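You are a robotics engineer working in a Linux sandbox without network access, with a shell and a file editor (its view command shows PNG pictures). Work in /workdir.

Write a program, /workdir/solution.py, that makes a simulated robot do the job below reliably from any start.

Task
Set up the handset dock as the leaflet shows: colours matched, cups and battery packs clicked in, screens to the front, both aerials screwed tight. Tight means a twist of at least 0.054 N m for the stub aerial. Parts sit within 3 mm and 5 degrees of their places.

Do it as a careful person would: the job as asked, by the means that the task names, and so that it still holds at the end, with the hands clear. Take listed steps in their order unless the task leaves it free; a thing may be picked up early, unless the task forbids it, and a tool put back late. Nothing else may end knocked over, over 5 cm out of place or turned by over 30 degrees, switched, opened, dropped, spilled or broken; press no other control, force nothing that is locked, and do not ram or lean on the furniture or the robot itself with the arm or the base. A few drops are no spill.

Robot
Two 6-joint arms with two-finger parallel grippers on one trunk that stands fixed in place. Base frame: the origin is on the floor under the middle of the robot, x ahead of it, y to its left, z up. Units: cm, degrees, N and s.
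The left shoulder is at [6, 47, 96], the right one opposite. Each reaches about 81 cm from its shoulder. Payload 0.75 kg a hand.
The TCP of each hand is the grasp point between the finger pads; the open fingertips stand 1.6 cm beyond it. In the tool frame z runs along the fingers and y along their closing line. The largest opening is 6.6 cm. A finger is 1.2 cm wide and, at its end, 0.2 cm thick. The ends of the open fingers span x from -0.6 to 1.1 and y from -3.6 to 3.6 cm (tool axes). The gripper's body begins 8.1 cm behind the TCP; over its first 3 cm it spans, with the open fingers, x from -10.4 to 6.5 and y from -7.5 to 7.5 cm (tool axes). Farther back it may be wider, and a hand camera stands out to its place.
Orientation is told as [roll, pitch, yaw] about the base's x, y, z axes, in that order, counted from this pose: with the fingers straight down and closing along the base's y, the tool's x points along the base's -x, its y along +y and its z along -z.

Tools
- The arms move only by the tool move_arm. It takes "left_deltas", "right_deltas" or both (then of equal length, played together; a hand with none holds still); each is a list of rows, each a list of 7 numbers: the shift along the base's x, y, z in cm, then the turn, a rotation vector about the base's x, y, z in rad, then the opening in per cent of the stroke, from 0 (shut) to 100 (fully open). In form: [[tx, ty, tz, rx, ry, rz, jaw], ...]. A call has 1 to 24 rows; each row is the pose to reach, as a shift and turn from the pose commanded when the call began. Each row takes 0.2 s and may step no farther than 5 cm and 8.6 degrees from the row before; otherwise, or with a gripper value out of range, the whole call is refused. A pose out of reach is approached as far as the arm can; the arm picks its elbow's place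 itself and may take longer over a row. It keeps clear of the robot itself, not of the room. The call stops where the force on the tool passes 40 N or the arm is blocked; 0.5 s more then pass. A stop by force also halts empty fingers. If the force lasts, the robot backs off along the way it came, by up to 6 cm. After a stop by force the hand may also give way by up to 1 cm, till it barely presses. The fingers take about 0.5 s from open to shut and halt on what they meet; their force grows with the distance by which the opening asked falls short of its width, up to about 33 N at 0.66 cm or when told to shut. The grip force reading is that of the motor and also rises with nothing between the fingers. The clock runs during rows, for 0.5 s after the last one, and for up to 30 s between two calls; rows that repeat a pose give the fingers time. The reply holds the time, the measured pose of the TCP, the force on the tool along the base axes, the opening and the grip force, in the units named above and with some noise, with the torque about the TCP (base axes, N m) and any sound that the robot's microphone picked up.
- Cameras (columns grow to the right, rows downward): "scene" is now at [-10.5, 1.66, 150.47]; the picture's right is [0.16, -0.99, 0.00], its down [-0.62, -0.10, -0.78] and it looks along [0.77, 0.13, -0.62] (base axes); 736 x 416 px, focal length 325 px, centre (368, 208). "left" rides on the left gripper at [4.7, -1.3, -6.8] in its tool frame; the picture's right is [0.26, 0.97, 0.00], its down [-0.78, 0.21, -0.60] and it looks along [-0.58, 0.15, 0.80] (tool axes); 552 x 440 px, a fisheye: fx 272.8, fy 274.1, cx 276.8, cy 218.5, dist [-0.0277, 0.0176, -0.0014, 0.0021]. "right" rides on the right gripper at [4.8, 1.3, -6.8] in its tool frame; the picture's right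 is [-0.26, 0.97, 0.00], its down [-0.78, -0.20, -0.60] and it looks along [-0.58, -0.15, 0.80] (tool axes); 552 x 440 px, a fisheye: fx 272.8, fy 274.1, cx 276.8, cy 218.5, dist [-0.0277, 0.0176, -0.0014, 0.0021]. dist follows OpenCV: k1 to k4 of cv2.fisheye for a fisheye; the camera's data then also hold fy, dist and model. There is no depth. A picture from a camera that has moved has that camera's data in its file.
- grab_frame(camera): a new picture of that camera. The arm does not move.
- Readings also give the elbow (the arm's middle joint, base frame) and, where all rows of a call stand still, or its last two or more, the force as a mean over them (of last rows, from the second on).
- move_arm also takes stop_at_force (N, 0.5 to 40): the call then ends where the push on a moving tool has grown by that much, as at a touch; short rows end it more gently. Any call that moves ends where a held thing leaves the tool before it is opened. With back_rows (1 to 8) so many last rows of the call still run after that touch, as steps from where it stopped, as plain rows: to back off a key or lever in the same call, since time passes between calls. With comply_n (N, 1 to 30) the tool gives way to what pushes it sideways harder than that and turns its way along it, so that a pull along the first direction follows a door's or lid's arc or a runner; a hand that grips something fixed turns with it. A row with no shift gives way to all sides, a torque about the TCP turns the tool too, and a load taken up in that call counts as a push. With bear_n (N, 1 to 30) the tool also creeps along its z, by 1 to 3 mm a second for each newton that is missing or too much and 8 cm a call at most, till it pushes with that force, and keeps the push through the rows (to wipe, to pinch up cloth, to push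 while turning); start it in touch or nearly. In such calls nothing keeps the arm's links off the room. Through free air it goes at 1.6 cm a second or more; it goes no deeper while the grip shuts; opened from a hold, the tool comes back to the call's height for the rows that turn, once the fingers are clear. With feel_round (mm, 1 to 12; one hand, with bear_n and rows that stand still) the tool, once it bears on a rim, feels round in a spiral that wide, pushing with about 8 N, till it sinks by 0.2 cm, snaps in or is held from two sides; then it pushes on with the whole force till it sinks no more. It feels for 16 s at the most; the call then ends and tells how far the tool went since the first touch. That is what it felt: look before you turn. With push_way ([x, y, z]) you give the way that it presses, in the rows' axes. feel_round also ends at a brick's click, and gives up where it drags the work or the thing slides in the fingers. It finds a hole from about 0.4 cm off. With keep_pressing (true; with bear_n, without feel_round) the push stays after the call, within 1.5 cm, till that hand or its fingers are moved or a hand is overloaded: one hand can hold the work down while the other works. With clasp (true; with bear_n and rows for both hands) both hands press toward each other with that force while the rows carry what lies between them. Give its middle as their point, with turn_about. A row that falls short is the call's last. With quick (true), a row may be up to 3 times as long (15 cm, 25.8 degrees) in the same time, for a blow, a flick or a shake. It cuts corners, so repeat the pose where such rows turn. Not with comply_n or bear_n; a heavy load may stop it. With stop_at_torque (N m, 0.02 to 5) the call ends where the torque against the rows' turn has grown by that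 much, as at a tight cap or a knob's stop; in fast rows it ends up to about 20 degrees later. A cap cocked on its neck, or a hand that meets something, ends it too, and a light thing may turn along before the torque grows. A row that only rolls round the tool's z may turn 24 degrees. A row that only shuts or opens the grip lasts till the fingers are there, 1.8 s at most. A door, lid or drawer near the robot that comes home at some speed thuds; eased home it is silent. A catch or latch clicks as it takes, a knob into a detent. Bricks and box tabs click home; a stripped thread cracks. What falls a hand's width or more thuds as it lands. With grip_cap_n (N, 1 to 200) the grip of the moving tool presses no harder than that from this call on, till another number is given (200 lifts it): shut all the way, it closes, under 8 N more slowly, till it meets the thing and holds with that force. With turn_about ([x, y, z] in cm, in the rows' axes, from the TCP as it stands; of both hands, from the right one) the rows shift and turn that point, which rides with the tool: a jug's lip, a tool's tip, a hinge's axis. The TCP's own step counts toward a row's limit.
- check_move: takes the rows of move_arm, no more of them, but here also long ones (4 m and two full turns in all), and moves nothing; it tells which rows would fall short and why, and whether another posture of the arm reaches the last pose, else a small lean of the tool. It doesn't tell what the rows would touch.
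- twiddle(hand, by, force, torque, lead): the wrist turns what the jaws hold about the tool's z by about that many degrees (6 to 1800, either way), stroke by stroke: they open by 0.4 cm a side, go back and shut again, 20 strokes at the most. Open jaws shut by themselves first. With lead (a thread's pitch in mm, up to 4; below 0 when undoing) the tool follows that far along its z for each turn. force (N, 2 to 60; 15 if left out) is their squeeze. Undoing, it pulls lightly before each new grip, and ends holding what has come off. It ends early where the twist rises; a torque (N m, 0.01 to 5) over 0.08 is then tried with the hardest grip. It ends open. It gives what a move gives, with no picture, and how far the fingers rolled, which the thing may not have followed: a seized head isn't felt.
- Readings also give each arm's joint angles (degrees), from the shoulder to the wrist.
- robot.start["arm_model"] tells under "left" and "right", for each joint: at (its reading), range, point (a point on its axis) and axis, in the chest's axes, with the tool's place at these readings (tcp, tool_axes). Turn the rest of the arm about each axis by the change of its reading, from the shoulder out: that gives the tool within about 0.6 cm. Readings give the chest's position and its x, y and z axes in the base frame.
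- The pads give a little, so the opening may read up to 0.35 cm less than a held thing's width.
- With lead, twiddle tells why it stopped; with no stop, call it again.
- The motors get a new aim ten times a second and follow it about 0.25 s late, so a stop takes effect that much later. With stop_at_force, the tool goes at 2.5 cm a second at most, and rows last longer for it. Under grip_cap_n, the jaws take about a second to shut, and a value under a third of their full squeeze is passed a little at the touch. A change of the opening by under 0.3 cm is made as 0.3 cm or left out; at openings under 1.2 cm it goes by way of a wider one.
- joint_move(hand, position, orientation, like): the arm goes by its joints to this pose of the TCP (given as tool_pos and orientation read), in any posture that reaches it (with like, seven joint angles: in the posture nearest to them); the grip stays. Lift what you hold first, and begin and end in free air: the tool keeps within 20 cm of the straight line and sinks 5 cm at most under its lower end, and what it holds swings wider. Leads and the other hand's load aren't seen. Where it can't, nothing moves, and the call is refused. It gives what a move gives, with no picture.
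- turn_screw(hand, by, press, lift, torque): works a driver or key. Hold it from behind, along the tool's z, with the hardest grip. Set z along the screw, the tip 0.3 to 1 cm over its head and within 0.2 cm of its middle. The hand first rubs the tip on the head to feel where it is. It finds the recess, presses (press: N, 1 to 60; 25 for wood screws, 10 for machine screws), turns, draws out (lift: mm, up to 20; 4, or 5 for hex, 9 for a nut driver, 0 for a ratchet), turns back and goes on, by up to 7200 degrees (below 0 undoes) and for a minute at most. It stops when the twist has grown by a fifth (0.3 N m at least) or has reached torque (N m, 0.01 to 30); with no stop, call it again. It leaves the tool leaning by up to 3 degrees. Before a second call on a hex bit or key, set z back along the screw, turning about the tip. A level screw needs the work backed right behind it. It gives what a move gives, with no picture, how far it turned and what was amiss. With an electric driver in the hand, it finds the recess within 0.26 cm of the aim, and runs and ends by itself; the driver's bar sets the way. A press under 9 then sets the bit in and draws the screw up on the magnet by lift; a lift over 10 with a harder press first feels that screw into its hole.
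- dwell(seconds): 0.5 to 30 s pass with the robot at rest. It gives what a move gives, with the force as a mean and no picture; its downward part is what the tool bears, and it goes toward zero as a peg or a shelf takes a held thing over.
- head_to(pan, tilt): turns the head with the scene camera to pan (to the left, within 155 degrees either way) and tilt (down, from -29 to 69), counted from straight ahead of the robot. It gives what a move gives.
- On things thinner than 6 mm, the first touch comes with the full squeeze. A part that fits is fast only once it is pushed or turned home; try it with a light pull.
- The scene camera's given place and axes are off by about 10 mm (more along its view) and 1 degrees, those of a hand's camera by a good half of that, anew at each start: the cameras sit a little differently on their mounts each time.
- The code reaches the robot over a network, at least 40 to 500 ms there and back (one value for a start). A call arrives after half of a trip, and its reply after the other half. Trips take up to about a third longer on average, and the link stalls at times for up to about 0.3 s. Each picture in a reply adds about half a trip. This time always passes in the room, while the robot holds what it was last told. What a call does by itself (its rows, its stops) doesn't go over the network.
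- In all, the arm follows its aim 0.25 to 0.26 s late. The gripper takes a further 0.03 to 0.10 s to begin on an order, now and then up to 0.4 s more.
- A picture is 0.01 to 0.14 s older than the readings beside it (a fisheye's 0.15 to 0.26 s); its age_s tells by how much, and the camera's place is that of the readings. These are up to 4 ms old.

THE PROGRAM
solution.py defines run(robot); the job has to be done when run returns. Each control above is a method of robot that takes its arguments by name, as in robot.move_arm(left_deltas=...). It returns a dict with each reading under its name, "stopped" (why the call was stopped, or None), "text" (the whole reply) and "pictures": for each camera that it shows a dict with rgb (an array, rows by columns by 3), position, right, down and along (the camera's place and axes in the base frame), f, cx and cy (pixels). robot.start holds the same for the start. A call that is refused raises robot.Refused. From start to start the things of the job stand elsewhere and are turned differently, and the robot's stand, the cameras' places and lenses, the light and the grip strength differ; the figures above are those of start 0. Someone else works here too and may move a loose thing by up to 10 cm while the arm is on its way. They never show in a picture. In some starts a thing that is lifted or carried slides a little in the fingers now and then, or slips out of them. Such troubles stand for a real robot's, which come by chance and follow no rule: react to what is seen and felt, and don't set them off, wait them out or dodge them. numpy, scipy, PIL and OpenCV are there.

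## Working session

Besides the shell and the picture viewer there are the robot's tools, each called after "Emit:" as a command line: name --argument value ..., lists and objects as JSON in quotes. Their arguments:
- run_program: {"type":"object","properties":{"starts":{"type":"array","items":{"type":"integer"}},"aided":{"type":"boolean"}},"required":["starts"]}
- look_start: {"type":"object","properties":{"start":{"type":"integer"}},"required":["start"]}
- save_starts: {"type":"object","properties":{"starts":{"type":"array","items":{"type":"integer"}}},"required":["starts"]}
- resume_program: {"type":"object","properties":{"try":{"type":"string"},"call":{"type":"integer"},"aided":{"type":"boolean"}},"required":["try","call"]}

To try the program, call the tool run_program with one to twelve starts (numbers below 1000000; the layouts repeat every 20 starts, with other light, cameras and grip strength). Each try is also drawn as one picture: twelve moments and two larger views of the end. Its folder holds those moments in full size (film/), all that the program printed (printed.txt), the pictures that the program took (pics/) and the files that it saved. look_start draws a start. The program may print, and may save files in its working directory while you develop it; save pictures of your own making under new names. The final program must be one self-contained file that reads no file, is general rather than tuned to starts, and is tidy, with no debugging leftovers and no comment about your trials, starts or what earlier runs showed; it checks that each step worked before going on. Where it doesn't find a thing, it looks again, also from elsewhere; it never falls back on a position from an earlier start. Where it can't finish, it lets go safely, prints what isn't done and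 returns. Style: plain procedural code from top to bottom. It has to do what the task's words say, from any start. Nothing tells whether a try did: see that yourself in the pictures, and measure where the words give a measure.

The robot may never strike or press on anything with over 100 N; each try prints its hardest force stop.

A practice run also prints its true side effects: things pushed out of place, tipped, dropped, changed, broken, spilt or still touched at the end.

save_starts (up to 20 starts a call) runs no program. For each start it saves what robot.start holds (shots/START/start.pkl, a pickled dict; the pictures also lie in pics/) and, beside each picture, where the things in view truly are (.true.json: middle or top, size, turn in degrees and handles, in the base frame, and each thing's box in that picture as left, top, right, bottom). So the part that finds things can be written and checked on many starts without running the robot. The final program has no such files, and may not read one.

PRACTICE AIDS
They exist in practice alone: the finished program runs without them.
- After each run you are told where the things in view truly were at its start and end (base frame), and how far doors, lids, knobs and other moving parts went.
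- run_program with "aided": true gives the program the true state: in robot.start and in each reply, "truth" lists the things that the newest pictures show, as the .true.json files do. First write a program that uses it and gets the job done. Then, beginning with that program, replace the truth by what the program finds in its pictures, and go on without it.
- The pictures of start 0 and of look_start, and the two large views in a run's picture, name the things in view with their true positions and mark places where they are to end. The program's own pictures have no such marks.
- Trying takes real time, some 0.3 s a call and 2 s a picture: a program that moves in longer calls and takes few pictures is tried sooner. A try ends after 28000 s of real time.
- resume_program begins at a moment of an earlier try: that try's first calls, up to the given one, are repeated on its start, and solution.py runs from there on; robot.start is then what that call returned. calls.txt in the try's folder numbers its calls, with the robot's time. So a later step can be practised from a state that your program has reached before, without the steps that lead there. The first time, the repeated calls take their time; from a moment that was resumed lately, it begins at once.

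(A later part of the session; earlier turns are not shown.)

```bash
cd /workdir && sed -n 395,875p solution.py
```

```text
def project(picture, points):
    """Pixels of points that are given in the camera's axes."""
    x, y, z = points[..., 0], points[..., 1], points[..., 2]
    if "dist" in picture:
        k1, k2, k3, k4 = picture["dist"]
        off_axis = np.hypot(x, y) + 1e-9
        angle = np.minimum(np.arctan2(off_axis, z), 1.7)
        square = angle * angle
        scale = angle * (1 + square * (k1 + square * (k2 + square * (k3 + square * k4)))) / off_axis
    else:
        scale = 1 / np.maximum(z, 1e-3)
    return np.stack([picture["f"] * scale * x + picture["cx"],
                     picture.get("fy", picture["f"]) * scale * y + picture["cy"]], -1)


def pixels(picture, points):
    return project(picture, apply(inv(picture["pose"]), points))


def lookup(image, places):
    """The image at these pixels; beyond the frame, at its border."""
    height, width = image.shape[:2]
    return image[np.clip(places[..., 1] + 0.5, 0, height - 1).astype(int),
                 np.clip(places[..., 0] + 0.5, 0, width - 1).astype(int)]


def paint_hull(image, places, value, grow=0):
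    hull = cv2.convexHull(np.clip(places, -2000, 2000).round().astype(np.int32))
    cv2.fillConvexPoly(image, hull, value)
    if grow:
        cv2.polylines(image, [hull], True, value, 2 * grow + 1)


def given_pose(picture):
    left, _, right = np.linalg.svd(np.stack([picture["right"], picture["down"], picture["along"]], 1))
    return frame(left @ right, picture["position"])


def grab(camera):
    picture = dict(LINK["robot"].grab_frame(camera=camera)["pictures"][camera])
    picture["log"] = cv2.GaussianBlur(np.log(np.asarray(picture["rgb"], np.float32) + 10), (0, 0), 0.6)
    picture["hidden"] = np.ones(picture["log"].shape[:2], np.uint8)
    picture["hidden"][4:-4, 4:-4] = 0
    picture["pose"] = given_pose(picture)
    return picture


def look(hand):
    """A picture from the hand's camera, with its true pose and with what the robot hides marked."""
    picture, arm = grab(hand), ARM[hand]
    joints = solve_joints(inv(SHOULDER[hand]) @ picture["pose"] @ inv(arm["given_mount"]), True)
    picture.update(hand=hand, joints=joints, pose=tool(hand, joints) @ arm["mount"])
    hidden = picture["hidden"]
    rows, columns = np.indices(hidden.shape)
    hidden[np.hypot(columns - picture["cx"], rows - picture["cy"]) > 276] = 1
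    heights = np.linspace(FINGER[0, 0], FINGER[-1, 0], 16)
    half, inner, outer = (np.interp(-heights, -FINGER[:, 0], FINGER[:, k]) for k in (1, 2, 3))
    for side in (-1, 1):
        rings = np.stack([np.c_[PAD[0] + edge * half, side * (opening(hand) / 2 + face), heights]
                          for edge in (-1, 0, 1) for face in (inner, outer)], 1)
        rings = project(picture, apply(inv(arm["mount"]), rings))
        for k in range(len(rings) - 1):
            paint_hull(hidden, rings[k:k + 2].reshape(-1, 2), 1, 4)
    other = other_hand(hand)
    centres, radii = arm_spheres(other, sensed(other)[None], opening(other))
    for point, radius in zip(apply(inv(picture["pose"]), centres[0]), radii):
        if point[2] > radius:
            place = project(picture, point).round().astype(int)
            cv2.circle(hidden, tuple(place.tolist()), int(1.2 * picture["f"] * (radius + 0.7) / norm(point)), 1, -1)
    return picture


def tints(picture):
    """For each pixel, its number in TINTS; the board's wood tells the light and the colour cast."""
    if "tints" not in picture:
        places = pixels(picture, grid(np.arange(-17, 11, 1.0), np.arange(-42, 43, 1.0), [0.0]))
        places = places[lookup(picture["hidden"], places) == 0]
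        seen = lookup(picture["log"], places) - np.log(np.array(PAINT["wood"]) + 10)
        seen = seen[np.ptp(seen, axis=1) < 0.35]
        if len(seen) > 30:
            LINK["light"] = np.median(seen[seen.mean(1) >= np.percentile(seen.mean(1), 60)], 0)
        red, green, blue = np.moveaxis(picture["log"] - LINK.get("light", 0), -1, 0)
        picture["tints"] = np.select(
            [(blue - red > 0.4) & (blue - green > 0.18), (green - red > 0.25) & (green - blue > 0.12),
             (red - green > 0.29) & (green - blue > 0.18), green - blue > 0.5,
             (red + green + blue < 3 * np.log(72)) & (green - blue < 0.22)],
            [TINTS.index(name) for name in ("blue", "green", "orange", "yellow", "black")], 0).astype(np.uint8)
    return picture["tints"]


# ---------------------------------------------------------------- what the things should look like

def cast_at(thing, eye, rays):
    """Which rays (in the thing's axes) meet it, how far away, and on which of its planes."""
    inverse = 1 / np.where(np.abs(rays) < 1e-9, 1e-9, rays)
    first, second = ((thing["middle"] + side * thing["half"] - eye) * inverse for side in (-1, 1))
    index = np.flatnonzero(np.maximum(np.minimum(first, second).max(1), 0) <= np.maximum(first, second).min(1))
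    planes, owner = thing["planes"], thing["owner"]
    slope = planes[:, :3] @ rays[index].T + 1e-12
    depth = -(planes @ np.r_[eye, 1])[:, None] / slope
    entering, starts = np.where(slope < 0, depth, -np.inf), np.flatnonzero(np.diff(owner, prepend=-1))
    near, far = np.maximum.reduceat(entering, starts), np.minimum.reduceat(np.where(slope < 0, np.inf, depth), starts)
    near[(near > far) | (near < 0)] = np.inf
    hit = np.isfinite(near.min(0))
    return index[hit], near.min(0)[hit], np.where(owner[:, None] == near.argmin(0), entering, -np.inf).argmax(0)[hit]


def cast(scene, eye, rays):
    """What each ray meets first in a scene, which is a list of things with their poses."""
    count = len(rays)
    seen = dict(depth=np.full(count, 1e3), paint=np.full((count, 3), 4.9), tint=np.zeros(count, int),
                normal=np.zeros((count, 3)), name=np.full(count, "", object))
    for thing, pose in scene:
        index, depth, plane = cast_at(thing, (eye - pose[:3, 3]) @ pose[:3, :3], rays @ pose[:3, :3])
        nearer = depth < seen["depth"][index]
        index, solid = index[nearer], thing["owner"][plane[nearer]]
        seen["depth"][index], seen["normal"][index] = depth[nearer], thing["planes"][plane[nearer], :3] @ pose[:3, :3].T
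        seen["paint"][index], seen["tint"][index] = thing["paint"][solid], thing["tint"][solid]
        seen["name"][index] = thing["name"]
    return seen


def present_scene():
    return [(thing, where(thing)) for thing in placed()]


def visible_edges(picture, camera, scene, thing):
    """The points of the thing's outline that should show as edges, with the change of colour across each."""
    pose, eye, into_camera = where(thing), camera[:3, 3], inv(camera)
    points, along, first, second = np.split(thing["outline"], 4, axis=1)
    facing = [((apply(inv(pose), eye) - points) * normal).sum(1) > 0 for normal in (first, second)]
    is_crease = facing[0] & facing[1] & ((first * second).sum(1) < 0.6)
    points, along = apply(pose, points), along @ pose[:3, :3].T
    across = np.cross(along, unit(points - eye))
    keep = (is_crease | (facing[0] != facing[1])) & (norm(across) > 0.12)
    keep &= lookup(picture["hidden"], project(picture, apply(into_camera, points))) == 0
    points, along, across, length = points[keep], along[keep], unit(across[keep]), norm(across[keep])
    distance = norm(points - eye)
    step = np.maximum(0.05, 0.0025 * distance)
    one, two = (cast(scene, eye, unit(points - eye + side * step[:, None] * across)) for side in (1, -1))
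    keep = (distance - np.minimum(one["depth"], two["depth"])) * (length if thing["is_rod"] else 1) < 0.12 + 5 * step
    keep &= (one["name"] == thing["name"]) | (two["name"] == thing["name"])
    colour = one["paint"] - two["paint"]
    shade = np.log((1.63 + np.maximum(one["normal"][:, 2], -0.4)) / (1.63 + np.maximum(two["normal"][:, 2], -0.4)))
    keep &= ((np.abs(colour).max(1) > 0.05) | (norm(one["normal"] - two["normal"]) > 0.9)
             | ((np.abs(one["depth"] - two["depth"]) > 0.5) & (np.abs(shade) > 0.1)))
    points, along, across = points[keep], along[keep], across[keep]
    places, is_foot = project(picture, apply(into_camera, points)), (thing["name"] == "dock") & (points[:, 2] < 0.1)
    normal = unit(project(picture, apply(into_camera, points + 0.01 * along)) - places)[:, ::-1] * [-1, 1]
    scale = ((project(picture, apply(into_camera, points + 0.01 * across)) - places) * normal).sum(1)[:, None] / 0.01
    return dict(points=points, places=places, normal=normal * np.sign(scale), rate=across * np.abs(scale),
                colour=colour[keep], shade=shade[keep], length=np.minimum(2.5 * length[keep], 1),
                is_dim=(np.maximum(one["paint"], two["paint"])[keep].max(1) < np.log(85)) | is_foot)


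def edge_response(picture, edges, reach):
    """How well the picture shows each expected edge at offsets across it, and how much each edge counts."""
    offsets = np.arange(-reach - 2, reach + 2.1, 0.5)
    line = edges["places"][:, None] + offsets[:, None] * edges["normal"][:, None]
    profile = 0
    for aside in (-1.5, 0, 1.5):
        places = (line + aside * edges["normal"][:, None, ::-1] * [-1, 1]).astype(np.float32)
        profile = profile + cv2.remap(picture["log"], places, None, cv2.INTER_LINEAR,
                                      borderMode=cv2.BORDER_REPLICATE) / 3
    change, broad_change = profile[:, 6:-2] - profile[:, 2:-6], profile[:, 8:] - profile[:, :-8]
    hue = edges["colour"] - edges["colour"].mean(1, keepdims=True)
    light, vivid = edges["colour"].mean(1) + edges["shade"], norm(hue) > 0.3
    trust = np.where(np.abs(light) > 0.25, light, 0) * np.where(vivid, 0.3, 1)
    response = (broad_change * hue[:, None]).sum(2) + trust[:, None] * change.mean(2)
    response /= np.maximum(np.where(edges["is_dim"], 0.3, 0.7) * (norm(hue) ** 2 + trust * light), 1e-3)[:, None]
    plain = (norm(hue) < 0.15) & (trust == 0)
    response[plain] = np.abs(change[plain].mean(2)) / 0.25
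    weight = np.where(vivid, 1, np.clip(np.abs(light), 0.3, 1) * np.where(plain, 0.5, 1))
    return offsets[4:-4], np.maximum(response, 0), weight * edges["length"]


def likeliest_edge(offsets, response, expected, blur):
    """The offset of the best edge near the expected one, and how sure it is."""
    left, middle, right = response[:, :-2], response[:, 1:-1], response[:, 2:]
    score = ((middle >= left) & (middle > right)) * np.minimum(middle, 1) ** 1.5
    score = score * np.exp(-0.5 * ((offsets[1:-1] - expected[:, None]) / blur) ** 2)
    best = np.arange(len(score)), score.argmax(1)
    fine = 0.5 * (left[best] - right[best]) / np.minimum(left[best] - 2 * middle[best] + right[best], -1e-6)
    return offsets[1:-1][best[1]] + 0.5 * np.clip(fine, -1, 1), score[best] ** 2 / (score.sum(1) + 0.05)


def leeway(place, angle, axes=np.eye(3), pivot=np.zeros(3)):
    """The weights that hold a pose to its place (cm) and turn (degrees) along these axes, at a pivot off its middle."""
    lever = np.eye(6)
    lever[:3, 3:] = np.cross(np.eye(3), pivot).T
    blocks = (axes / (np.ones(3) * spread) ** 2 @ axes.T for spread in (place, np.radians(angle)))
    return lever.T @ block_diag(*blocks) @ lever


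FIXED = leeway(1e-3, 1e-2)
SLIDING = leeway([0.7, 0.7, 0.03], [0.2, 0.2, 8])
LOOSE = leeway(0.5, 6)
DOCK_LEEWAY = leeway([0.2, 0.2, 0.01], [0.05, 0.05, 1])
CAMERA_LEEWAY = leeway(0.13, 0.18)


def fit(pictures, thing, weights, blur, camera_weights=CAMERA_LEEWAY):
    """Moves the thing, within its leeway, till its edges and those of its cups lie on those of the pictures.

    It gets "shown", how many of its edges between two colours were looked for, "support", the share of them
    that was found, and a "credit" for all edges found less those missed.
    Returns the cameras' poses, which give way a little too.
    """
    members = [thing] + [rider for rider in riders(thing) if rider["kind"] == "cup"]
    poses = np.array([where(thing)] + [picture["pose"] for picture in pictures])
    pivots = np.vstack([centre(thing), poses[1:, :3, 3]])
    prior = block_diag(weights, *[camera_weights] * len(pictures))
    steps, cameras = np.zeros((len(poses), 6)), poses[1:]
    thing.update(support=0, shown=0, credit=0)
    for width in np.r_[np.geomspace(blur, 1, 1 + int(np.ceil(np.log(blur) / 0.6))), 1]:
        scene, found = present_scene(), []
        for k, j in grid(np.arange(len(pictures)), np.arange(len(members))):
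            edges = visible_edges(pictures[k], cameras[k], scene, members[j])
            if len(edges["points"]):
                slopes = np.zeros((len(edges["points"]), len(poses), 6))
                for index, sign in ((0, 1), (k + 1, -1)):
                    levers = edges["points"] - pivots[index]
                    slopes[:, index] = sign * np.c_[edges["rate"], np.cross(levers, edges["rate"])]
                offsets, response, weight = edge_response(pictures[k], edges, int(2 * width + 2))
                found.append((slopes.reshape(len(weight), -1), response, weight,
                              norm(edges["rate"]), norm(edges["colour"]) > 0.05, edges["length"]))
        if not found:
            break
        slopes, response, weight, scale, painted, length = (np.concatenate(column) for column in zip(*found))
        change = np.zeros(steps.size)
        for _ in range(3):
            target, sure = likeliest_edge(offsets, response, slopes @ change, width)
            weighted = slopes.T * weight * sure / (2 * width) ** 2
            change = np.linalg.solve(weighted @ slopes + prior, weighted @ target - prior @ steps.ravel())
        steps += change.reshape(-1, 6)
        is_close = np.abs(offsets - (slopes @ change)[:, None]) < np.maximum(0.8, 0.05 * scale)[:, None]
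        met = (response * is_close).max(1) > 0.4
        count = weight ** 2 * painted
        thing.update(shown=count.sum(), support=count @ met / (count.sum() + 3),
                     credit=count @ (met - 0.45) + (0.9 * length * ~painted) @ (met - 0.3))
        fitted, *cameras = moved(poses, steps, pivots)
        set_pose(thing, fitted)
    return cameras


def colour_match(pictures, thing):
    """The share of the thing's visible surface that has the colour it should have."""
    points = apply(where(thing), thing["middle"] + thing["half"] * RANDOM.uniform(-1, 1, (800, 3)))
    scene, right, looked_at = present_scene(), 0, 0
    for picture in pictures:
        eye, places = picture["pose"][:3, 3], pixels(picture, points)
        seen = cast(scene, eye, unit(points - eye))
        visible = (seen["name"] == thing["name"]) & (seen["tint"] > 0) & (lookup(picture["hidden"], places) == 0)
        right += (visible & (lookup(tints(picture), places) == seen["tint"])).sum()
        looked_at += visible.sum()
    return right / (looked_at + 10)


# ---------------------------------------------------------------- searching pictures

def climb(score, poses, spread, point, rounds=5, brood=250):
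    """The best pose that random steps of shrinking size, turning about a point of the pose, lead to."""
    for k in range(rounds):
        best = poses[np.argsort(-score(poses))[:8]]
        parents = best[RANDOM.integers(len(best), size=brood)]
        steps = RANDOM.normal(size=(brood, 6)) * spread * 0.1 ** (k / rounds)
        poses = np.concatenate([best, moved(parents, steps, apply(parents, point))])
    scores = score(poses)
    return poses[scores.argmax()], scores.max()


def dock_likeness(picture, views):
    """For poses of the dock in the camera's axes, how well its colours and the wood about it match the picture."""
    if "pattern" not in LINK:
        on_labels = np.add.outer(list(BAYS.values()), [-3.2, -1.8, 1.0, 2.3]).ravel()
        points = np.r_[grid(np.arange(-9, 9.1, 2.0), np.arange(-19.25, 20, 3.5), [DOCK_TOP]),
                       grid([-4.4, -3.0], on_labels, [DOCK_TOP])]
        scene = [(THINGS[name], np.eye(4)) for name in ("board", "dock")]
        LINK["pattern"] = points, cast(scene, 1e2 * Z, unit(points - 1e2 * Z))["paint"]
    points, paint = LINK["pattern"]
    if "soft" not in picture:
        picture["soft"] = cv2.GaussianBlur(picture["log"], (0, 0), 1.5)
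    places = project(picture, apply(views, points))
    shown = (lookup(picture["hidden"], places) == 0)[..., None]
    count = shown.sum(1, keepdims=True) + 1e-6
    seen, due = ((colours - (colours * shown).sum(1, keepdims=True) / count) * shown
                 for colours in (lookup(picture["soft"], places), paint))
    seen, due = (colours - 0.6 * colours.mean(2, keepdims=True) for colours in (seen, due))
    match = (seen * due).sum((1, 2)) / np.sqrt((seen ** 2).sum((1, 2)) * (due ** 2).sum((1, 2)) + 1e-6)
    return match * np.minimum(count.ravel() / len(points) * 2, 1)


def evidence(picture, thing):
    """An image that is 1 where the thing's colour shows unexplained, -1 where it can't be, and 0 where unknown."""
    own = tints(picture) == thing["tint"][0]
    covered, dark, explained = np.zeros((3,) + own.shape, np.uint8)
    for other, pose in present_scene():
        if other["kind"] != "ground" and other is not thing:
            for low, high, tint in zip(other["low"], other["high"], other["tint"]):
                places = pixels(picture, apply(pose, grid(*np.linspace(low, high, 3).T)))
                paint_hull(covered, places, 1)
                if other["kind"] == "fixture":
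                    paint_hull(dark, places, 1)
                if tint == thing["tint"][0]:
                    paint_hull(explained, places, 1, 2)
    may_be_label = np.isin(tints(picture), thing["tint"][thing["tint"] > 0])
    image = np.where(own, 1.0 - explained, np.where(may_be_label, 0, 0.7 * covered - 1))
    if thing["tint"][0] == TINTS.index("black"):
        image *= 1 - own * (0.3 * covered + 0.4 * dark)
    return (image * (1 - picture["hidden"])).astype(np.float32)


def silhouette_score(thing, pictures, images, poses):
    """The evidence inside the thing's outline less that close around it, summed over the pictures."""
    inner = thing["half"] * ([0.45, 0.45, 1] if thing["is_rod"] else 1)
    points, areas, is_outer = [], [], []
    for outer, k, side in grid([0, 1], np.arange(3), [-1, 1]):
        half = inner + outer * np.clip(0.7 * inner, 0.6, 1.2)
        counts = np.clip(np.ceil(half * 1.3), 2, 6).astype(int)
        face = grid(*[[side] if j == k else (2 * np.arange(n) + 1) / n - 1 for j, n in enumerate(counts)]) * half
        is_screen = thing["kind"] == "handset" and (outer, k, side) == (0, 0, -1)
        points.append(face + thing["middle"])
        areas.append(np.tile(side * np.eye(3)[k] * half.prod() / half[k] / len(face) * (not is_screen), (len(face), 1)))
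        is_outer += [outer == 1] * len(face)
    points, areas, is_outer = np.vstack(points), np.vstack(areas), np.array(is_outer)
    total = np.zeros(len(poses))
    for picture, image in zip(pictures, images):
        views = inv(picture["pose"]) @ poses
        eyes = inv(views)[:, :3, 3] - thing["middle"]
        seen = lookup(image, project(picture, apply(views, points)))
        seen = np.where(is_outer, -0.6 * np.maximum(seen, 0), seen + 0.6 * np.maximum(seen, 0))
        total += (np.maximum(unit(eyes) @ areas.T, 0) * seen).sum(1) * np.minimum(35 / norm(eyes), 1) ** 2
    return total / (norm(areas[~is_outer]).sum() / 4)


def rest_leeway(thing, pose):
    """How a thing that rests in about this pose can be off it."""
    if thing["kind"] == "stylus" and thing["on"] == "dock":
        return leeway(0.03, 1, pivot=-3.7 * Z)
    if thing["kind"] == "stylus" and pose[2, 2] > 0.7:
        return leeway([0.2, 0.2, 0.1], [12, 12, 1], pivot=-3.7 * pose[:3, 2])
    is_leaning = 0.1 < abs(pose[2, 2]) < 0.7 if thing["is_rod"] else np.abs(pose[2, :3]).max() < 0.997
    if is_leaning or apply(pose, corners(thing))[:, 2].min() > 1:
        return LOOSE
    return leeway([0.7, 0.7, 0.2], [2, 2, 8]) if thing["is_rod"] and pose[2, 2] < 0.7 else SLIDING


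def is_confirmed(thing, least=0.5):
    return thing["support"] > least and thing["shown"] > 15


def is_refuted(thing):
    return thing["support"] < 0.35 and thing["shown"] > 15 and thing["credit"] < 0


def track(picture, thing, weights, spread=2.0):
    """Fits a thing that should lie within its leeway, or so many times that; if held, it may have slid down.

    Returns whether it was found there, or None if too little of it is in view to tell.
    A thing that isn't in the hand also corrects the arm's model for the posture of this, the hand's newest picture.
    """
    arm, expected = ARM[picture["hand"]], where(thing)
    is_held, is_dock = rides_on(thing, picture["hand"]), thing["name"] == "dock"

    def fit_from(pose, handicap):
        set_pose(thing, pose)
        camera = fit([picture], thing, weights, 8, FIXED if is_held or "pinned" in picture else CAMERA_LEEWAY)[0]
        state = {key: thing[key] for key in ("at", "support", "shown", "credit")}
        return thing["credit"] - handicap * thing["shown"], state, camera
    results = [fit_from(expected, 0)]
    if thing["shown"] <= 15:
        set_pose(thing, expected)
        return None
    if thing["support"] < 0.75:
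        set_pose(thing, expected)
        steps = spread * RANDOM.multivariate_normal(np.zeros(6), np.linalg.inv(weights), 1500)
        poses = moved(expected, steps, centre(thing))
        if is_dock:
            poses[0] = climb(lambda poses: dock_likeness(picture, inv(picture["pose"]) @ poses),
                             poses, [1, 1, 0, 0, 0, 0.05], np.zeros(3))[0]
        else:
            poses = poses[np.argsort(-silhouette_score(thing, [picture], [evidence(picture, thing)], poses))]
        results += [fit_from(pose, 0.2 if is_held else 0.05) for pose in poses[:4]]
        for slide in np.arange(0.6, 4.5, 0.6) if is_held else ():
            results.append(fit_from(shift(*slide * tool(picture["hand"])[:3, :3] @ arm["down"]) @ expected, 0.2))
    _, best, camera = max(results, key=lambda result: result[0])
    thing.update(best)
    is_as_taken = is_held and best is results[0][1]
    is_plain = is_dock or thing["support"] > (0.55 if is_as_taken else 0.8)
    if not is_confirmed(thing, 0.35 if is_as_taken else 0.5) or not (is_plain or colour_match([picture], thing) > 0.5):
        set_pose(thing, expected)
        return False
    if not is_held:
        arm["base"] = camera @ inv(links(picture["joints"] + arm["offset"])[2] @ arm["mount"])
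        picture.update(pose=camera, pinned=True)
    return True


def rough_guesses(thing, pictures, images, low, high, height=0):
    """The likeliest poses and their merits, by outline alone, of the thing resting so high within these bounds."""
    score = partial(silhouette_score, thing, pictures, images)
    spacing, is_handset = 0.4 if thing["is_rod"] else 0.8, thing["kind"] == "handset"
    places = grid(np.arange(low[0], high[0], spacing), np.arange(low[1], high[1], spacing), [0.0])
    guesses = []
    for up in [up for up, _ in RESTS[thing["kind"]] if up.sum() > 0 or (is_handset and up[0] < 0)]:
        middles = places + np.outer(ground_height(places) + height + abs(up @ thing["half"]), Z)
        seen = np.array([lookup(image, pixels(picture, middles)) for picture, image in zip(pictures, images)])
        votes = seen.sum(0) + 1.3 * RANDOM.random(len(places))
        if is_handset or height:
            chart = seen.sum(0).reshape(len(np.unique(places[:, 0])), -1)
            votes = np.maximum(votes, 0) + cv2.dilate(chart, np.ones((9, 9))).ravel()
        likely = places[np.argsort(-votes)[:min(450, (votes > 1.31).sum() + 1)]]
        yaws = [0] if thing["is_rod"] and up[2] else np.arange(0, 360 if is_handset and not up[0] else 180, 15)
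        poses = lifted(resting(thing, up, (likely[:, None] + np.outer(yaws, Z)).reshape(-1, 3)), height)
        scores, lean = score(poses), 0.15 * (thing["kind"] == "stylus" and up[2])
        for _ in range(3):
            if len(poses):
                near = norm(apply(poses, thing["middle"]) - apply(poses[scores.argmax()], thing["middle"])) < 4
                seeds = poses[near][np.argsort(-scores[near])[:8]]
                spread = [0.6, 0.6, 0, lean, lean, 0.12]
                guesses.append(climb(score, seeds, spread, thing["middle"], 5, 300 if lean else 80))
                poses, scores = poses[~near], scores[~near]
    return sorted(guesses, key=lambda guess: -guess[1])


def fitted_flips(thing, pose, pictures):
    """Fits the thing each way round that has this outline. Returns the poses that hold up, each after its credit."""
    results = []
    flips = [np.eye(4), turn(X, 180)] + ([] if thing["is_rod"] else [turn(Y, 180), turn(Z, 180)])
    poses = lifted(pose, -overhang(thing, pose)) @ shift(*thing["middle"]) @ flips @ shift(*-thing["middle"])
    for flipped in [*poses, *[lifted(low, overhang(thing, low)) for low in poses if overhang(thing, low) > 0.3]]:
        if thing["is_rod"] and flipped[2, 2] < -0.7:
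            continue
        set_pose(thing, flipped)
        weights = rest_leeway(thing, flipped)
        fit(pictures, thing, weights, 4)
        match = colour_match(pictures, thing)
        is_as_before = thing["last_seen"] is not None and norm(between(thing["last_seen"], flipped)[3:]) < 1
        has_room = thing["kind"] in ("stylus", "handset") or thing_room(thing, where(thing)[None], 1)[0] > -1.2
        if is_confirmed(thing, 0.62 if weights is LOOSE else 0.5) and match > 0.45 and thing["credit"] > 0 and has_room:
            bonus = 1.3 if is_as_before and not thing["is_doubtful"] else 1
            results.append((thing["credit"] * match ** 2 * bonus, where(thing)))
    return results


def search(thing, pictures, low=BOARD_LOW, high=BOARD_HIGH, may_lean=False):
    """Looks for the thing within these bounds, resting in any way or, if need be, lying or leaning on another.

    Returns 0 if it wasn't found, and else up to 1, by how much better its pose fits than one that is turned over.
    """
    thing.update(on=None, at=None)
    images = [evidence(picture, thing) for picture in pictures]
    heights = [0, HANDSET_THICKNESS] if may_lean and thing["kind"] != "handset" else [0]
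    guesses = sum((rough_guesses(thing, pictures, images, low, high, height) for height in heights), [])
    results, first_merit = [], 0
    for pose, merit in sorted(guesses, key=lambda guess: -guess[1])[:6]:
        middle = apply(pose, thing["middle"])
        is_elsewhere = results and norm(middle - apply(results[0][1], thing["middle"])) > 4
        if merit < max(0.2, 0.6 * first_merit) or is_elsewhere:
            continue
        views = [picture for picture, image in zip(pictures, images)
                 if silhouette_score(thing, [picture], [image], pose[None]) > 0.1]
        views = sorted(views, key=lambda picture: norm(picture["pose"][:3, 3] - middle))[:4]
        if len(views) > 1:
            results += fitted_flips(thing, pose, views)
            for _ in range(2 * may_lean):
                spread = [1, 1, 1.5, 0.35, 0.35, 0.25]
                leaning, _ = climb(partial(silhouette_score, thing, pictures, images),
                                   pose[None], spread, thing["middle"], 10, 400)
                results += [(0.8 * credit, fitted) for credit, fitted in fitted_flips(thing, leaning, views)]
            results = [result for result in results if apply(result[1], thing["middle"])[0] > low[0] - 2]
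            results.sort(key=lambda result: -result[0])
            first_merit = max(first_merit, merit * bool(results))
    thing["at"] = results[0][1] if results else None
    if not results:
        return 0
    axes = slice(2, 3) if thing["is_rod"] else slice(3)
    rivals = [credit for credit, pose in results if norm((pose - thing["at"])[:3, axes].T).max() > 0.7]
    return max(1 - max(rivals, default=0) / results[0][0], 0.01)
```

```bash
cd /workdir && sed -n 875,1300p solution.py
```

```text
# ---------------------------------------------------------------- room to move

# Space off the board that is left to the leaflet, to whatever lies at the sides, to the robot's stand and to the wall.
KEEP_OUT = [(shift(41, 5, 0), np.array([19, 35, 30])), (shift(18, 67, 0), np.array([42, 20, 5])),
            (shift(18, -67, 0), np.array([42, 20, 7])), (shift(-47, 0, 0), np.array([23, 80, 10])),
            (shift(0, -88, 0), np.array([100, 20, 100]))]


def fill(low, high, radius):
    """Spheres (x, y, z, radius) that fill a box."""
    low, high = np.add(low, radius), np.subtract(high, radius)
    counts = np.ceil(np.maximum(high - low, 0) / (1.5 * radius) - 0.01).astype(int) + 1
    centres = grid(*[np.linspace(a, b, n) if n > 1 else [(a + b) / 2] for a, b, n in zip(low, high, counts)])
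    return np.c_[centres, np.full(len(centres), radius)]


def spheres_of(thing, largest):
    return fill(thing["middle"] - thing["half"], thing["middle"] + thing["half"], min(thing["half"].min(), largest))


def hand_spheres():
    """Spheres in tool axes; the last column tells to which side each goes when the fingers open."""
    finger = []
    for z in (1.4, 0.9, 0.3, -0.4, -1.2, -2.2, -3.4, -4.8, -6.6):
        half, inner, outer = (np.interp(-z, -FINGER[:, 0], FINGER[:, k]) for k in (1, 2, 3))
        finger.append(fill([PAD[0] - half, inner, z], [PAD[0] + half, outer, z], (outer - inner) / 2))
    finger = np.vstack(finger)
    body = np.vstack([fill([-2.4, -7.7, -11.1], [2.8, 7.7, -8.0], 1.55),
                      fill([-10.6, -2.4, -13], [-5.6, 2.4, -8.4], 1.4),
                      fill([3.6, -2.2, -9.4], [6.7, 2.2, -6.3], 1.2), fill([-6, -2, -14], [4, 2, -10], 2),
                      fill([-3.2, -3.2, -23], [3.2, 3.2, -10], 3.2)])
    return np.vstack([np.c_[spheres, np.full(len(spheres), side)]
                      for spheres, side in ((finger, 1), (finger * [1, -1, 1, 1], -1), (body, 0))])


HAND_SPHERES = hand_spheres()
HAND_SLOP = 0.1 * norm(HAND_SPHERES[:, :3] - 1.5 * Z)     # farther from the fingertips, more room is wanted


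def other_hand(hand):
    return HANDS[hand == "left"]


def load_of(hand):
    return [thing for thing in parts() if rides_on(thing, hand)]


def hand_at(poses, gaps):
    """The centres of the hand's spheres at these tool poses and openings."""
    return apply(poses, HAND_SPHERES[:, :3] + np.multiply.outer(np.multiply.outer(gaps, HAND_SPHERES[:, 4] / 2), Y))


def arm_spheres(hand, joints, gap):
    """Centres and radii of spheres over hand and forearm, for each row of joint angles."""
    base = ARM[hand]["base"]
    elbow, wrist, pose = links(joints + ARM[hand]["offset"])
    forearm = apply(base, wrist[:, None] + np.linspace(0.1, 1, 7)[:, None] * (elbow - wrist)[:, None])
    return np.concatenate([hand_at(base @ pose, gap), forearm], 1), np.r_[HAND_SPHERES[:, 3], [3.5] * 7]


def blocks_of(things):
    """The things as boxes: the pose of the middle and half the size."""
    blocks = []
    for thing in things:
        pose = where(thing)
        if thing["name"] == "dock":
            blocks.append((pose @ shift(0, 0, DOCK_TOP / 2), thing["half"] * [1, 1, 0] + DOCK_TOP / 2 * Z))
            blocks += [(pose @ shift(x, y, DOCK_TOP), np.array([0.5, 0.5, STUD_HEIGHT])) for x, y in STUDS.values()]
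        else:
            blocks.append((pose @ shift(*thing["middle"]), thing["half"]))
    return blocks


def room(centres, radii, wanted, blocks):
    """For each row of spheres, the smallest gap to the blocks as a share of the gap wanted; 1 at most."""
    least = np.ones(len(centres))
    lowest, highest = (centres - (radii + wanted)[:, None]).min(1), (centres + (radii + wanted)[:, None]).max(1)
    for pose, half in blocks:
        reach = np.abs(pose[:3, :3]) @ half
        near = np.flatnonzero(((lowest < pose[:3, 3] + reach) & (highest > pose[:3, 3] - reach)).all(1) & (least > -1))
        outside = np.abs((centres[near] - pose[:3, 3]) @ pose[:3, :3]) - half
        gaps = norm(np.maximum(outside, 0)) + np.minimum(outside.max(2), 0) - radii
        least[near] = np.minimum(least[near], (gaps / wanted).min(1))
    return least


def hand_room(poses, gaps, things, keep_out=()):
    """The room that the hand has among the things when it works at these poses."""
    centres, body = hand_at(poses, gaps), HAND_SPHERES[:, 4] == 0
    return np.minimum(room(centres, HAND_SPHERES[:, 3], 0.3 + HAND_SLOP, blocks_of(things)),
                      room(centres[:, body], HAND_SPHERES[body, 3], HAND_SLOP[body], keep_out))


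def thing_room(thing, poses, wanted):
    """The room that the thing has in these poses among the other things."""
    spheres = spheres_of(thing, 1.3)
    others = [other for other in placed()
              if other["kind"] != "ground" and other is not thing and not rides_on(other, thing["name"])]
    return room(apply(poses, spheres[:, :3]), spheres[:, 3], np.full(len(spheres), wanted), blocks_of(others))


def travel_room(hand, joints, gap):
    """The room that the arm and its load have when they pass through these joint angles."""
    load, other = load_of(hand), other_hand(hand)
    centres, radii = arm_spheres(hand, joints, gap)
    wanted = 4 + np.r_[HAND_SLOP, [2] * 7]
    for thing in load:
        spheres = spheres_of(thing, 0.9)
        carried = apply(tool(hand, joints) @ inv(tool(hand)) @ where(thing), spheres[:, :3])
        centres = np.concatenate([centres, carried], 1)
        radii, wanted = np.r_[radii, spheres[:, 3]], np.r_[wanted, [4.5] * len(spheres)]
    blocks = blocks_of(thing for thing in placed() if not rides_on(thing, hand)) + KEEP_OUT
    if not all(is_placed(thing) for thing in parts()):
        blocks.append((shift(0, 0, 0), np.array([40, 70, 13])))
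    others, sizes = arm_spheres(other, sensed(other)[None], opening(other))
    blocks += [(shift(*point), np.full(3, size + 1)) for point, size in zip(others[0, ::2], sizes[::2]) if size > 1]
    return room(centres, radii, wanted, blocks)


# ---------------------------------------------------------------- moving

def call(tool_name, **arguments):
    """Tells whether the robot took the call and went through with it."""
    try:
        reply = getattr(LINK["robot"], tool_name)(**arguments)
    except LINK["robot"].Refused as refusal:
        print("Refused:", refusal)
        return False
    LINK["reading"] = reply
    sounds = [line for line in reply["text"].splitlines() if "heard" in line]
    LINK["clicks"] += any("snap" in sound or "click" in sound for sound in sounds)
    LINK["pops"] += any("pop" in sound for sound in sounds)
    return not reply["stopped"] and "out of reach" not in reply["text"]


def dense(path, step=3.5):
    """The path of joint angles with enough points put between for the tool to make only small steps."""
    points = [path[:1]]
    for start, end in zip(path, path[1:]):
        poses = links(np.linspace(start, end, 9))[2]
        length = norm(np.diff(poses[:, :3, 3], axis=0)).max() / step
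        swing = Rotation.from_matrix((poses[1:] @ inv(poses[:-1]))[:, :3, :3]).magnitude().max() / 0.125
        points.append(np.linspace(start, end, 2 + int(8 * max(length, swing)))[1:])
    return np.vstack(points)


def send(hand, path, rest=0, **options):
    """Commands the joints along the path. Tells whether the robot went through with it; a stop resets both aims."""
    arm = ARM[hand]
    path = np.array([arm["aim"], *path] + [path[-1]] * rest)
    path[1:, 2], path[1:, 4] = np.maximum(path[1:, 2], np.radians(23)), np.maximum(path[1:, 4], np.radians(10))
    path = dense(path)[1:]
    for piece in np.array_split(path, (len(path) + 23) // 24):
        start = links(arm["aim"])[2]
        rows = [[*between(start, pose).tolist(), 100 * arm["jaw"] / WIDEST] for pose in links(piece)[2]]
        if not call("move_arm", **{hand + "_deltas": rows}, **options):
            for each in HANDS:
                ARM[each].update(aim=aim_for(each, sensed(each)), astray=True)
            return False
        arm["aim"] = piece[-1]
    return True


def set_aim(hand, joints):
    """Goes to these joint angles by an absolute command, after which the robot's aim is known for sure."""
    pose = SHOULDER[hand] @ links(joints)[2]
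    angles = Rotation.from_matrix(pose[:3, :3] @ STRAIGHT_DOWN).as_euler("xyz", degrees=True)
    like = np.insert(np.degrees(joints * JOINT_SIGNS[hand]), 2, 0)
    if call("joint_move", hand=hand, position=pose[:3, 3].tolist(), orientation=angles.tolist(), like=like.tolist()):
        ARM[hand].update(aim=joints, astray=False)


def grip(hand, width, **options):
    ARM[hand]["jaw"] = float(np.clip(width, 0, WIDEST))
    return send(hand, [ARM[hand]["aim"]], 1, **options)


def route(hand, goal, gap):
    """The least risky way to the goal on which the arm first rises by its shoulder and at last sinks by it."""
    start, shoulder = sensed(hand), np.eye(6)[1]
    rises = grid(*[[0, 0.1, 0.22, 0.36, 0.55]] * 2)
    best = np.inf, None
    for first, second in rises[np.argsort(rises.sum(1))]:
        path = np.array([start, start - first * shoulder, goal - second * shoulder, goal])
        if best[0] > 0.1 * (first + second):
            risk = (np.exp(6 - 6 * travel_room(hand, dense(path, 1.8), gap)) - 1).sum() / 400
            best = min(best, (risk + 0.1 * (first + second), path), key=lambda pair: pair[0])
    return best[1]


def aim_for(hand, joints):
    """The aim that makes the joints settle at these angles, but for their play."""
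    heights = links(joints[..., None, :] + 1e-5 * np.eye(7, 6))[2][..., 2, 3]
    return joints + SAG * (heights[..., :6] - heights[..., 6:]) / 1e-5 + ARM[hand]["bias"]


def learn_bias(hand, start, least):
    """Learns how far off their aim the joints settle; those that came over the least angle have used up their play."""
    arm, here = ARM[hand], sensed(hand)
    lag = arm["aim"] - aim_for(hand, here)
    play = np.where(np.abs(here - start) > least, PLAY * np.sign(here - start), np.clip(lag, -PLAY, PLAY))
    arm["bias"] = arm["bias"] + 0.25 * np.clip(lag - play, -0.012, 0.012)


def travel(hand, goal, jaw=None):
    """Goes through free air to these joint angles. Tells whether it got there."""
    arm = ARM[hand]
    if not np.isfinite(goal).all():
        return False
    if arm["astray"]:
        arm["bias"] = np.zeros(6)
        set_aim(hand, aim_for(hand, sensed(hand)) - 0.02 * np.eye(6)[1])
    arm.update(base=arm["stand"], jaw=arm["jaw"] if jaw is None else jaw)
    way = route(hand, goal, max(arm["jaw"], opening(hand)))
    path, trailing, origin = [], np.zeros(6), way[0]
    for start, end, step in zip(way, way[1:], (2, 3.5, 2)):
        if norm(end - start) > 0:
            moving = np.abs(end - start) > CLOSE_ENOUGH
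            trailing, origin = np.where(moving, PLAY * np.sign(end - start), trailing), np.where(moving, start, origin)
            path += list(aim_for(hand, dense(np.array([start, end, end]), step)[1:]) + trailing)
    went = send(hand, path or [arm["aim"]], 1)
    if went:
        learn_bias(hand, origin, 0.03)
    return went


def park(hand):
    if np.abs(sensed(hand) - PARKED).max() > 0.1:
        travel(hand, PARKED)


def give_for(hand, force, point):
    """How far beyond their place the joints must be aimed for the tool to push with this force at this point."""
    joints = sensed(hand)
    poses = tool(hand, np.vstack([joints, joints + 1e-5 * np.eye(6)]))
    places = apply(poses, apply(inv(poses[0]), point)) / 100
    return (places[1:] - places[0]) / 1e-5 @ force / STIFFNESS


def nudge(hand, target, push=None, point=None, step=1.0, rest=1):
    """One straight move to the target that allows for the play in the joints; in touch, with a push (N) at a point."""
    start, here = sensed(hand), tool(hand)
    way = between(here, target)
    count = 1 + int(max(norm(way[:3]) / step, norm(way[3:]) / (0.08 * step)))
    path = joints_for(hand, moved(here, np.outer(np.arange(1, count + 1) / count, way), here[:3, 3]))
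    path = path[path[:, 2] > min(np.radians(25), start[2])] - start
    if not len(path):
        return False
    give = 0 if push is None else give_for(hand, np.asarray(push, float), target[:3, 3] if point is None else point)
    side = np.sign(path[-1] + give) * (np.abs(path[-1] + give) > CLOSE_ENOUGH)
    went = send(hand, aim_for(hand, start + path) + give + PLAY * side, rest)
    if went and push is None:
        learn_bias(hand, start, 1.5 * CLOSE_ENOUGH)
    return went


def sweep(hand, poses, push=np.zeros(3), **options):
    """Takes the tool through these close poses, the first being about where it is, with a push (N) at the pads."""
    joints = joints_for(hand, poses[1:])
    if not np.isfinite(joints).all():
        return False
    trailing = [np.clip(ARM[hand]["aim"] - aim_for(hand, sensed(hand)), -PLAY, PLAY)]
    for step in np.diff([sensed(hand), *joints], axis=0):
        trailing.append(np.clip(trailing[-1] + 4 * step, -PLAY, PLAY))
    return send(hand, aim_for(hand, joints) + trailing[1:] + give_for(hand, push, apply(tool(hand), PAD)), **options)


def settle(hand, target, within, tries, point=PAD, upright=0.5):
    """Nudges till a point of the tool is within so many cm of its target; errors in height count by `upright`."""
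    for attempt in range(tries + 1):
        error = between(tool(hand), target, point)
        if norm(error[:3] * [1, 1, upright]) < within and norm(error[3:]) < 0.008 + 0.05 * within:
            return True
        if attempt == tries or not nudge(hand, target):
            return False


def descend(hand, target, within):
    """Comes straight down on the target from above it. Tells whether nothing was in the way."""
    height = tool(hand)[2, 3] - target[2, 3]
    settle(hand, lifted(target, height), 2 * within, 3, upright=0.2)
    for stop in np.linspace(height, 0.3, 2 + int(abs(height) / 2.2))[1:]:
        if not nudge(hand, lifted(target, stop)):
            return False
        if tool(hand)[2, 3] - target[2, 3] > stop + 0.9:
            bias = ARM[hand]["bias"]
            nudge(hand, lifted(target, stop))
            if tool(hand)[2, 3] - target[2, 3] > stop + 0.9:
                ARM[hand]["bias"] = bias
                return False
        settle(hand, lifted(target, stop), 2.5 * within, 2, upright=0)
    return True


def rise(hand, height):
    """Goes straight up, or as far as the arm reaches."""
    target = lifted(tool(hand), height)
    nudge(hand, lifted(tool(hand), min(height, 1.5)), step=0.5)
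    return nudge(hand, target, step=1.5, rest=1)


# ---------------------------------------------------------------- looking about

def viewpoints(hand, point, nearest, farthest, count=900):
    """Joint angles that give the hand's camera a clear view of the point, their costs and the camera's places."""
    lean = np.c_[RANDOM.normal(0, 0.5, (count, 2)), np.zeros(count)]
    axes = rot(lean) @ turn(Z, RANDOM.uniform(0, 360, count))[:, :3, :3] @ STRAIGHT_DOWN
    eye, distance = ARM[hand]["mount"][:3, 3], RANDOM.uniform(nearest, farthest, count)
    poses = frame(axes, point) @ frame(place=-eye - np.outer(distance, unit(np.array([-0.33, -0.04 * eye[1], 1]))))
    joints, eyes = joints_for(hand, poses), apply(poses, eye)
    cost = strain(joints)
    keep = np.flatnonzero(np.isfinite(cost) & (eyes[:, 2] - point[2] > 0.3 * distance))
    keep = keep[travel_room(hand, joints[keep], WIDEST) >= 0.8]
    scene = [(thing, pose) for thing, pose in present_scene()
             if (np.abs(apply(inv(pose), point) - thing["middle"]) > thing["half"] + 0.3).any()]
    keep = keep[cast(scene, point, unit(eyes[keep] - point))["depth"] > distance[keep]]
    return joints[keep], cost[keep], eyes[keep]


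def look_at(point, hands, distances, unlike, steep=1):
    """A picture of the point by whichever of the hands can best take it, from another side than these pictures."""
    choices = []
    for hand in hands:
        joints, cost, eyes = viewpoints(hand, point, *distances)
        cost = cost + 0.25 * np.abs(joints - sensed(hand)).max(1)
        cost += 0.04 * norm(eyes - point) - steep * unit(eyes - point)[:, 2]
        for picture in unlike:
            cost += 4 * np.maximum(unit(eyes - point) @ unit(picture["pose"][:3, 3] - point) - 0.5, 0)
        if len(cost):
            choices.append((cost.min(), hand, joints[cost.argmin()]))
    if not choices:
        return []
    _, hand, joints = min(choices, key=lambda choice: choice[0])
    park(other_hand(hand))
    travel(hand, joints, WIDEST)
    return [look(hand)]


def find_dock():
    """The dock's pose in the robot's base frame, or None."""
    tilts = [(0, 52), (0, 42), (20, 50), (-20, 50), (0, 62)]
    for pan, tilt in tilts:
        call("head_to", pan=pan, tilt=tilt)
        picture = grab("scene")

        def score(poses):
            return dock_likeness(picture, inv(picture["pose"]) @ poses)
        guesses = grid(np.arange(24, 76, 1.5), np.arange(-30, 31, 2.0), [70, 75, 80], [-24, -12, 0, 12, 24])
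        poses = frame(place=guesses[:, :3]) @ turn(Z, guesses[:, 3])
        scores = np.concatenate([score(some) for some in np.array_split(poses, 10)])
        pose, merit = climb(score, poses[np.argsort(-scores)[:8]], [1, 1, 2, 0, 0, 0.08], np.zeros(3))
        picture["pose"] = inv(pose) @ picture["pose"]
        camera = fit([picture], THINGS["dock"], FIXED, 2, leeway([2, 2, 3], [0.3, 0.3, 4]))[0]
        if merit > 0.6 and THINGS["dock"]["support"] > 0.4:
            return given_pose(picture) @ inv(camera)
    return None


def relocate_dock():
    """Looks at the dock from afar, in case it has been moved. Tells whether it was seen."""
    pictures = []
    for _ in range(4):
        pictures += look_at(centre(THINGS["dock"]), HANDS, (28, 36), pictures)
        if pictures and track(pictures[-1], THINGS["dock"], leeway([2, 2, 0.01], [0.05, 0.05, 5])):
            return True
    return False


def solve_arm(hand, shots, base):
    """Fits the arm's base, its joints' offsets and its camera's mount to where the camera was seen to be."""
    joints, cameras = (np.array(column) for column in zip(*shots))
    spread = np.r_[2, 2, 2, 0.015, 0.015, 0.04, 0.03, 0.03, 0.03, 0.06, 0.06, 0.06, 0.4, 0.4, 0.6, 0.007, 0.007, 0.007]

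    def model(values):
        values = values * spread
        return dict(base=moved(base, values[:6], np.zeros(3)), offset=values[6:12],
                    mount=MOUNT[hand] @ frame(rot(values[15:]), values[12:15]))

    def misfit(values):
        arm = model(values)
        error = arm["base"] @ links(joints + arm["offset"])[2] @ arm["mount"] @ inv(cameras)
        swings = Rotation.from_matrix(error[:, :3, :3]).as_rotvec()
        return np.r_[np.c_[error[:, :3, 3] / 0.06, swings / 0.004].ravel(), values]
    values = least_squares(misfit, np.zeros(18)).x
    values = least_squares(misfit, values, loss="soft_l1").x
    ARM[hand].update(model(values), stand=model(values)["base"])
    return np.abs(misfit(values)[:-18]).reshape(-1, 6).max(1)


def calibrate(hand):
    """Views the dock from many postures. Returns the pictures, or None if the arm could not be pinned down."""
    dock, base, shots, pictures, tried = THINGS["dock"], ARM[hand]["base"], [], [], [PARKED]
    side = 1 if hand == "left" else -1
    for attempt in range(22):
        point = np.array([0, side * RANDOM.uniform(-3, 12), DOCK_TOP + 1.5])
        joints, cost, eyes = viewpoints(hand, point, 22, 32)
        if not len(joints):
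            continue
        novelty = norm((joints[:, None] - tried) * [3, 1.5, 1.5, 1, 1.5, 0.6]).min(1) * min(attempt / 2, 1)
        cost += 0.5 * np.abs(joints - sensed(hand)).max(1) - 2 * novelty - 3 * np.minimum(unit(eyes - point)[:, 2], 0.8)
        tried.append(joints[cost.argmin()])
        travel(hand, tried[-1], WIDEST)
        picture = look(hand)
        if len(shots) < 5:
            spread, wrist = np.array([1.5, 1.5, 1.5, 0.07, 0.07, 0.07]), apply(picture["pose"], -8 * Z)
            guesses = moved(picture["pose"], RANDOM.normal(size=(3000, 6)) * spread, wrist)
            picture["pose"], _ = climb(lambda poses: dock_likeness(picture, inv(poses)), guesses, spread / 2, 25 * Z, 7)
        camera = fit([picture], dock, FIXED, 10, leeway(2, 4))[0]
        if dock["support"] > 0.55 and dock["shown"] > 200:
            shots.append((picture["joints"], camera))
            pictures.append(picture)
            misfits = solve_arm(hand, shots, base)
            if len(shots) > 5 and misfits.max() > 6:
                del shots[misfits.argmax()], pictures[misfits.argmax()]
                misfits = solve_arm(hand, shots, base)
            if len(shots) >= 10 and misfits.max() <= 6:
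                for picture, (_, camera) in zip(pictures, shots):
                    picture["pose"] = camera
                return pictures
    return None


# ---------------------------------------------------------------- planning grasps
```

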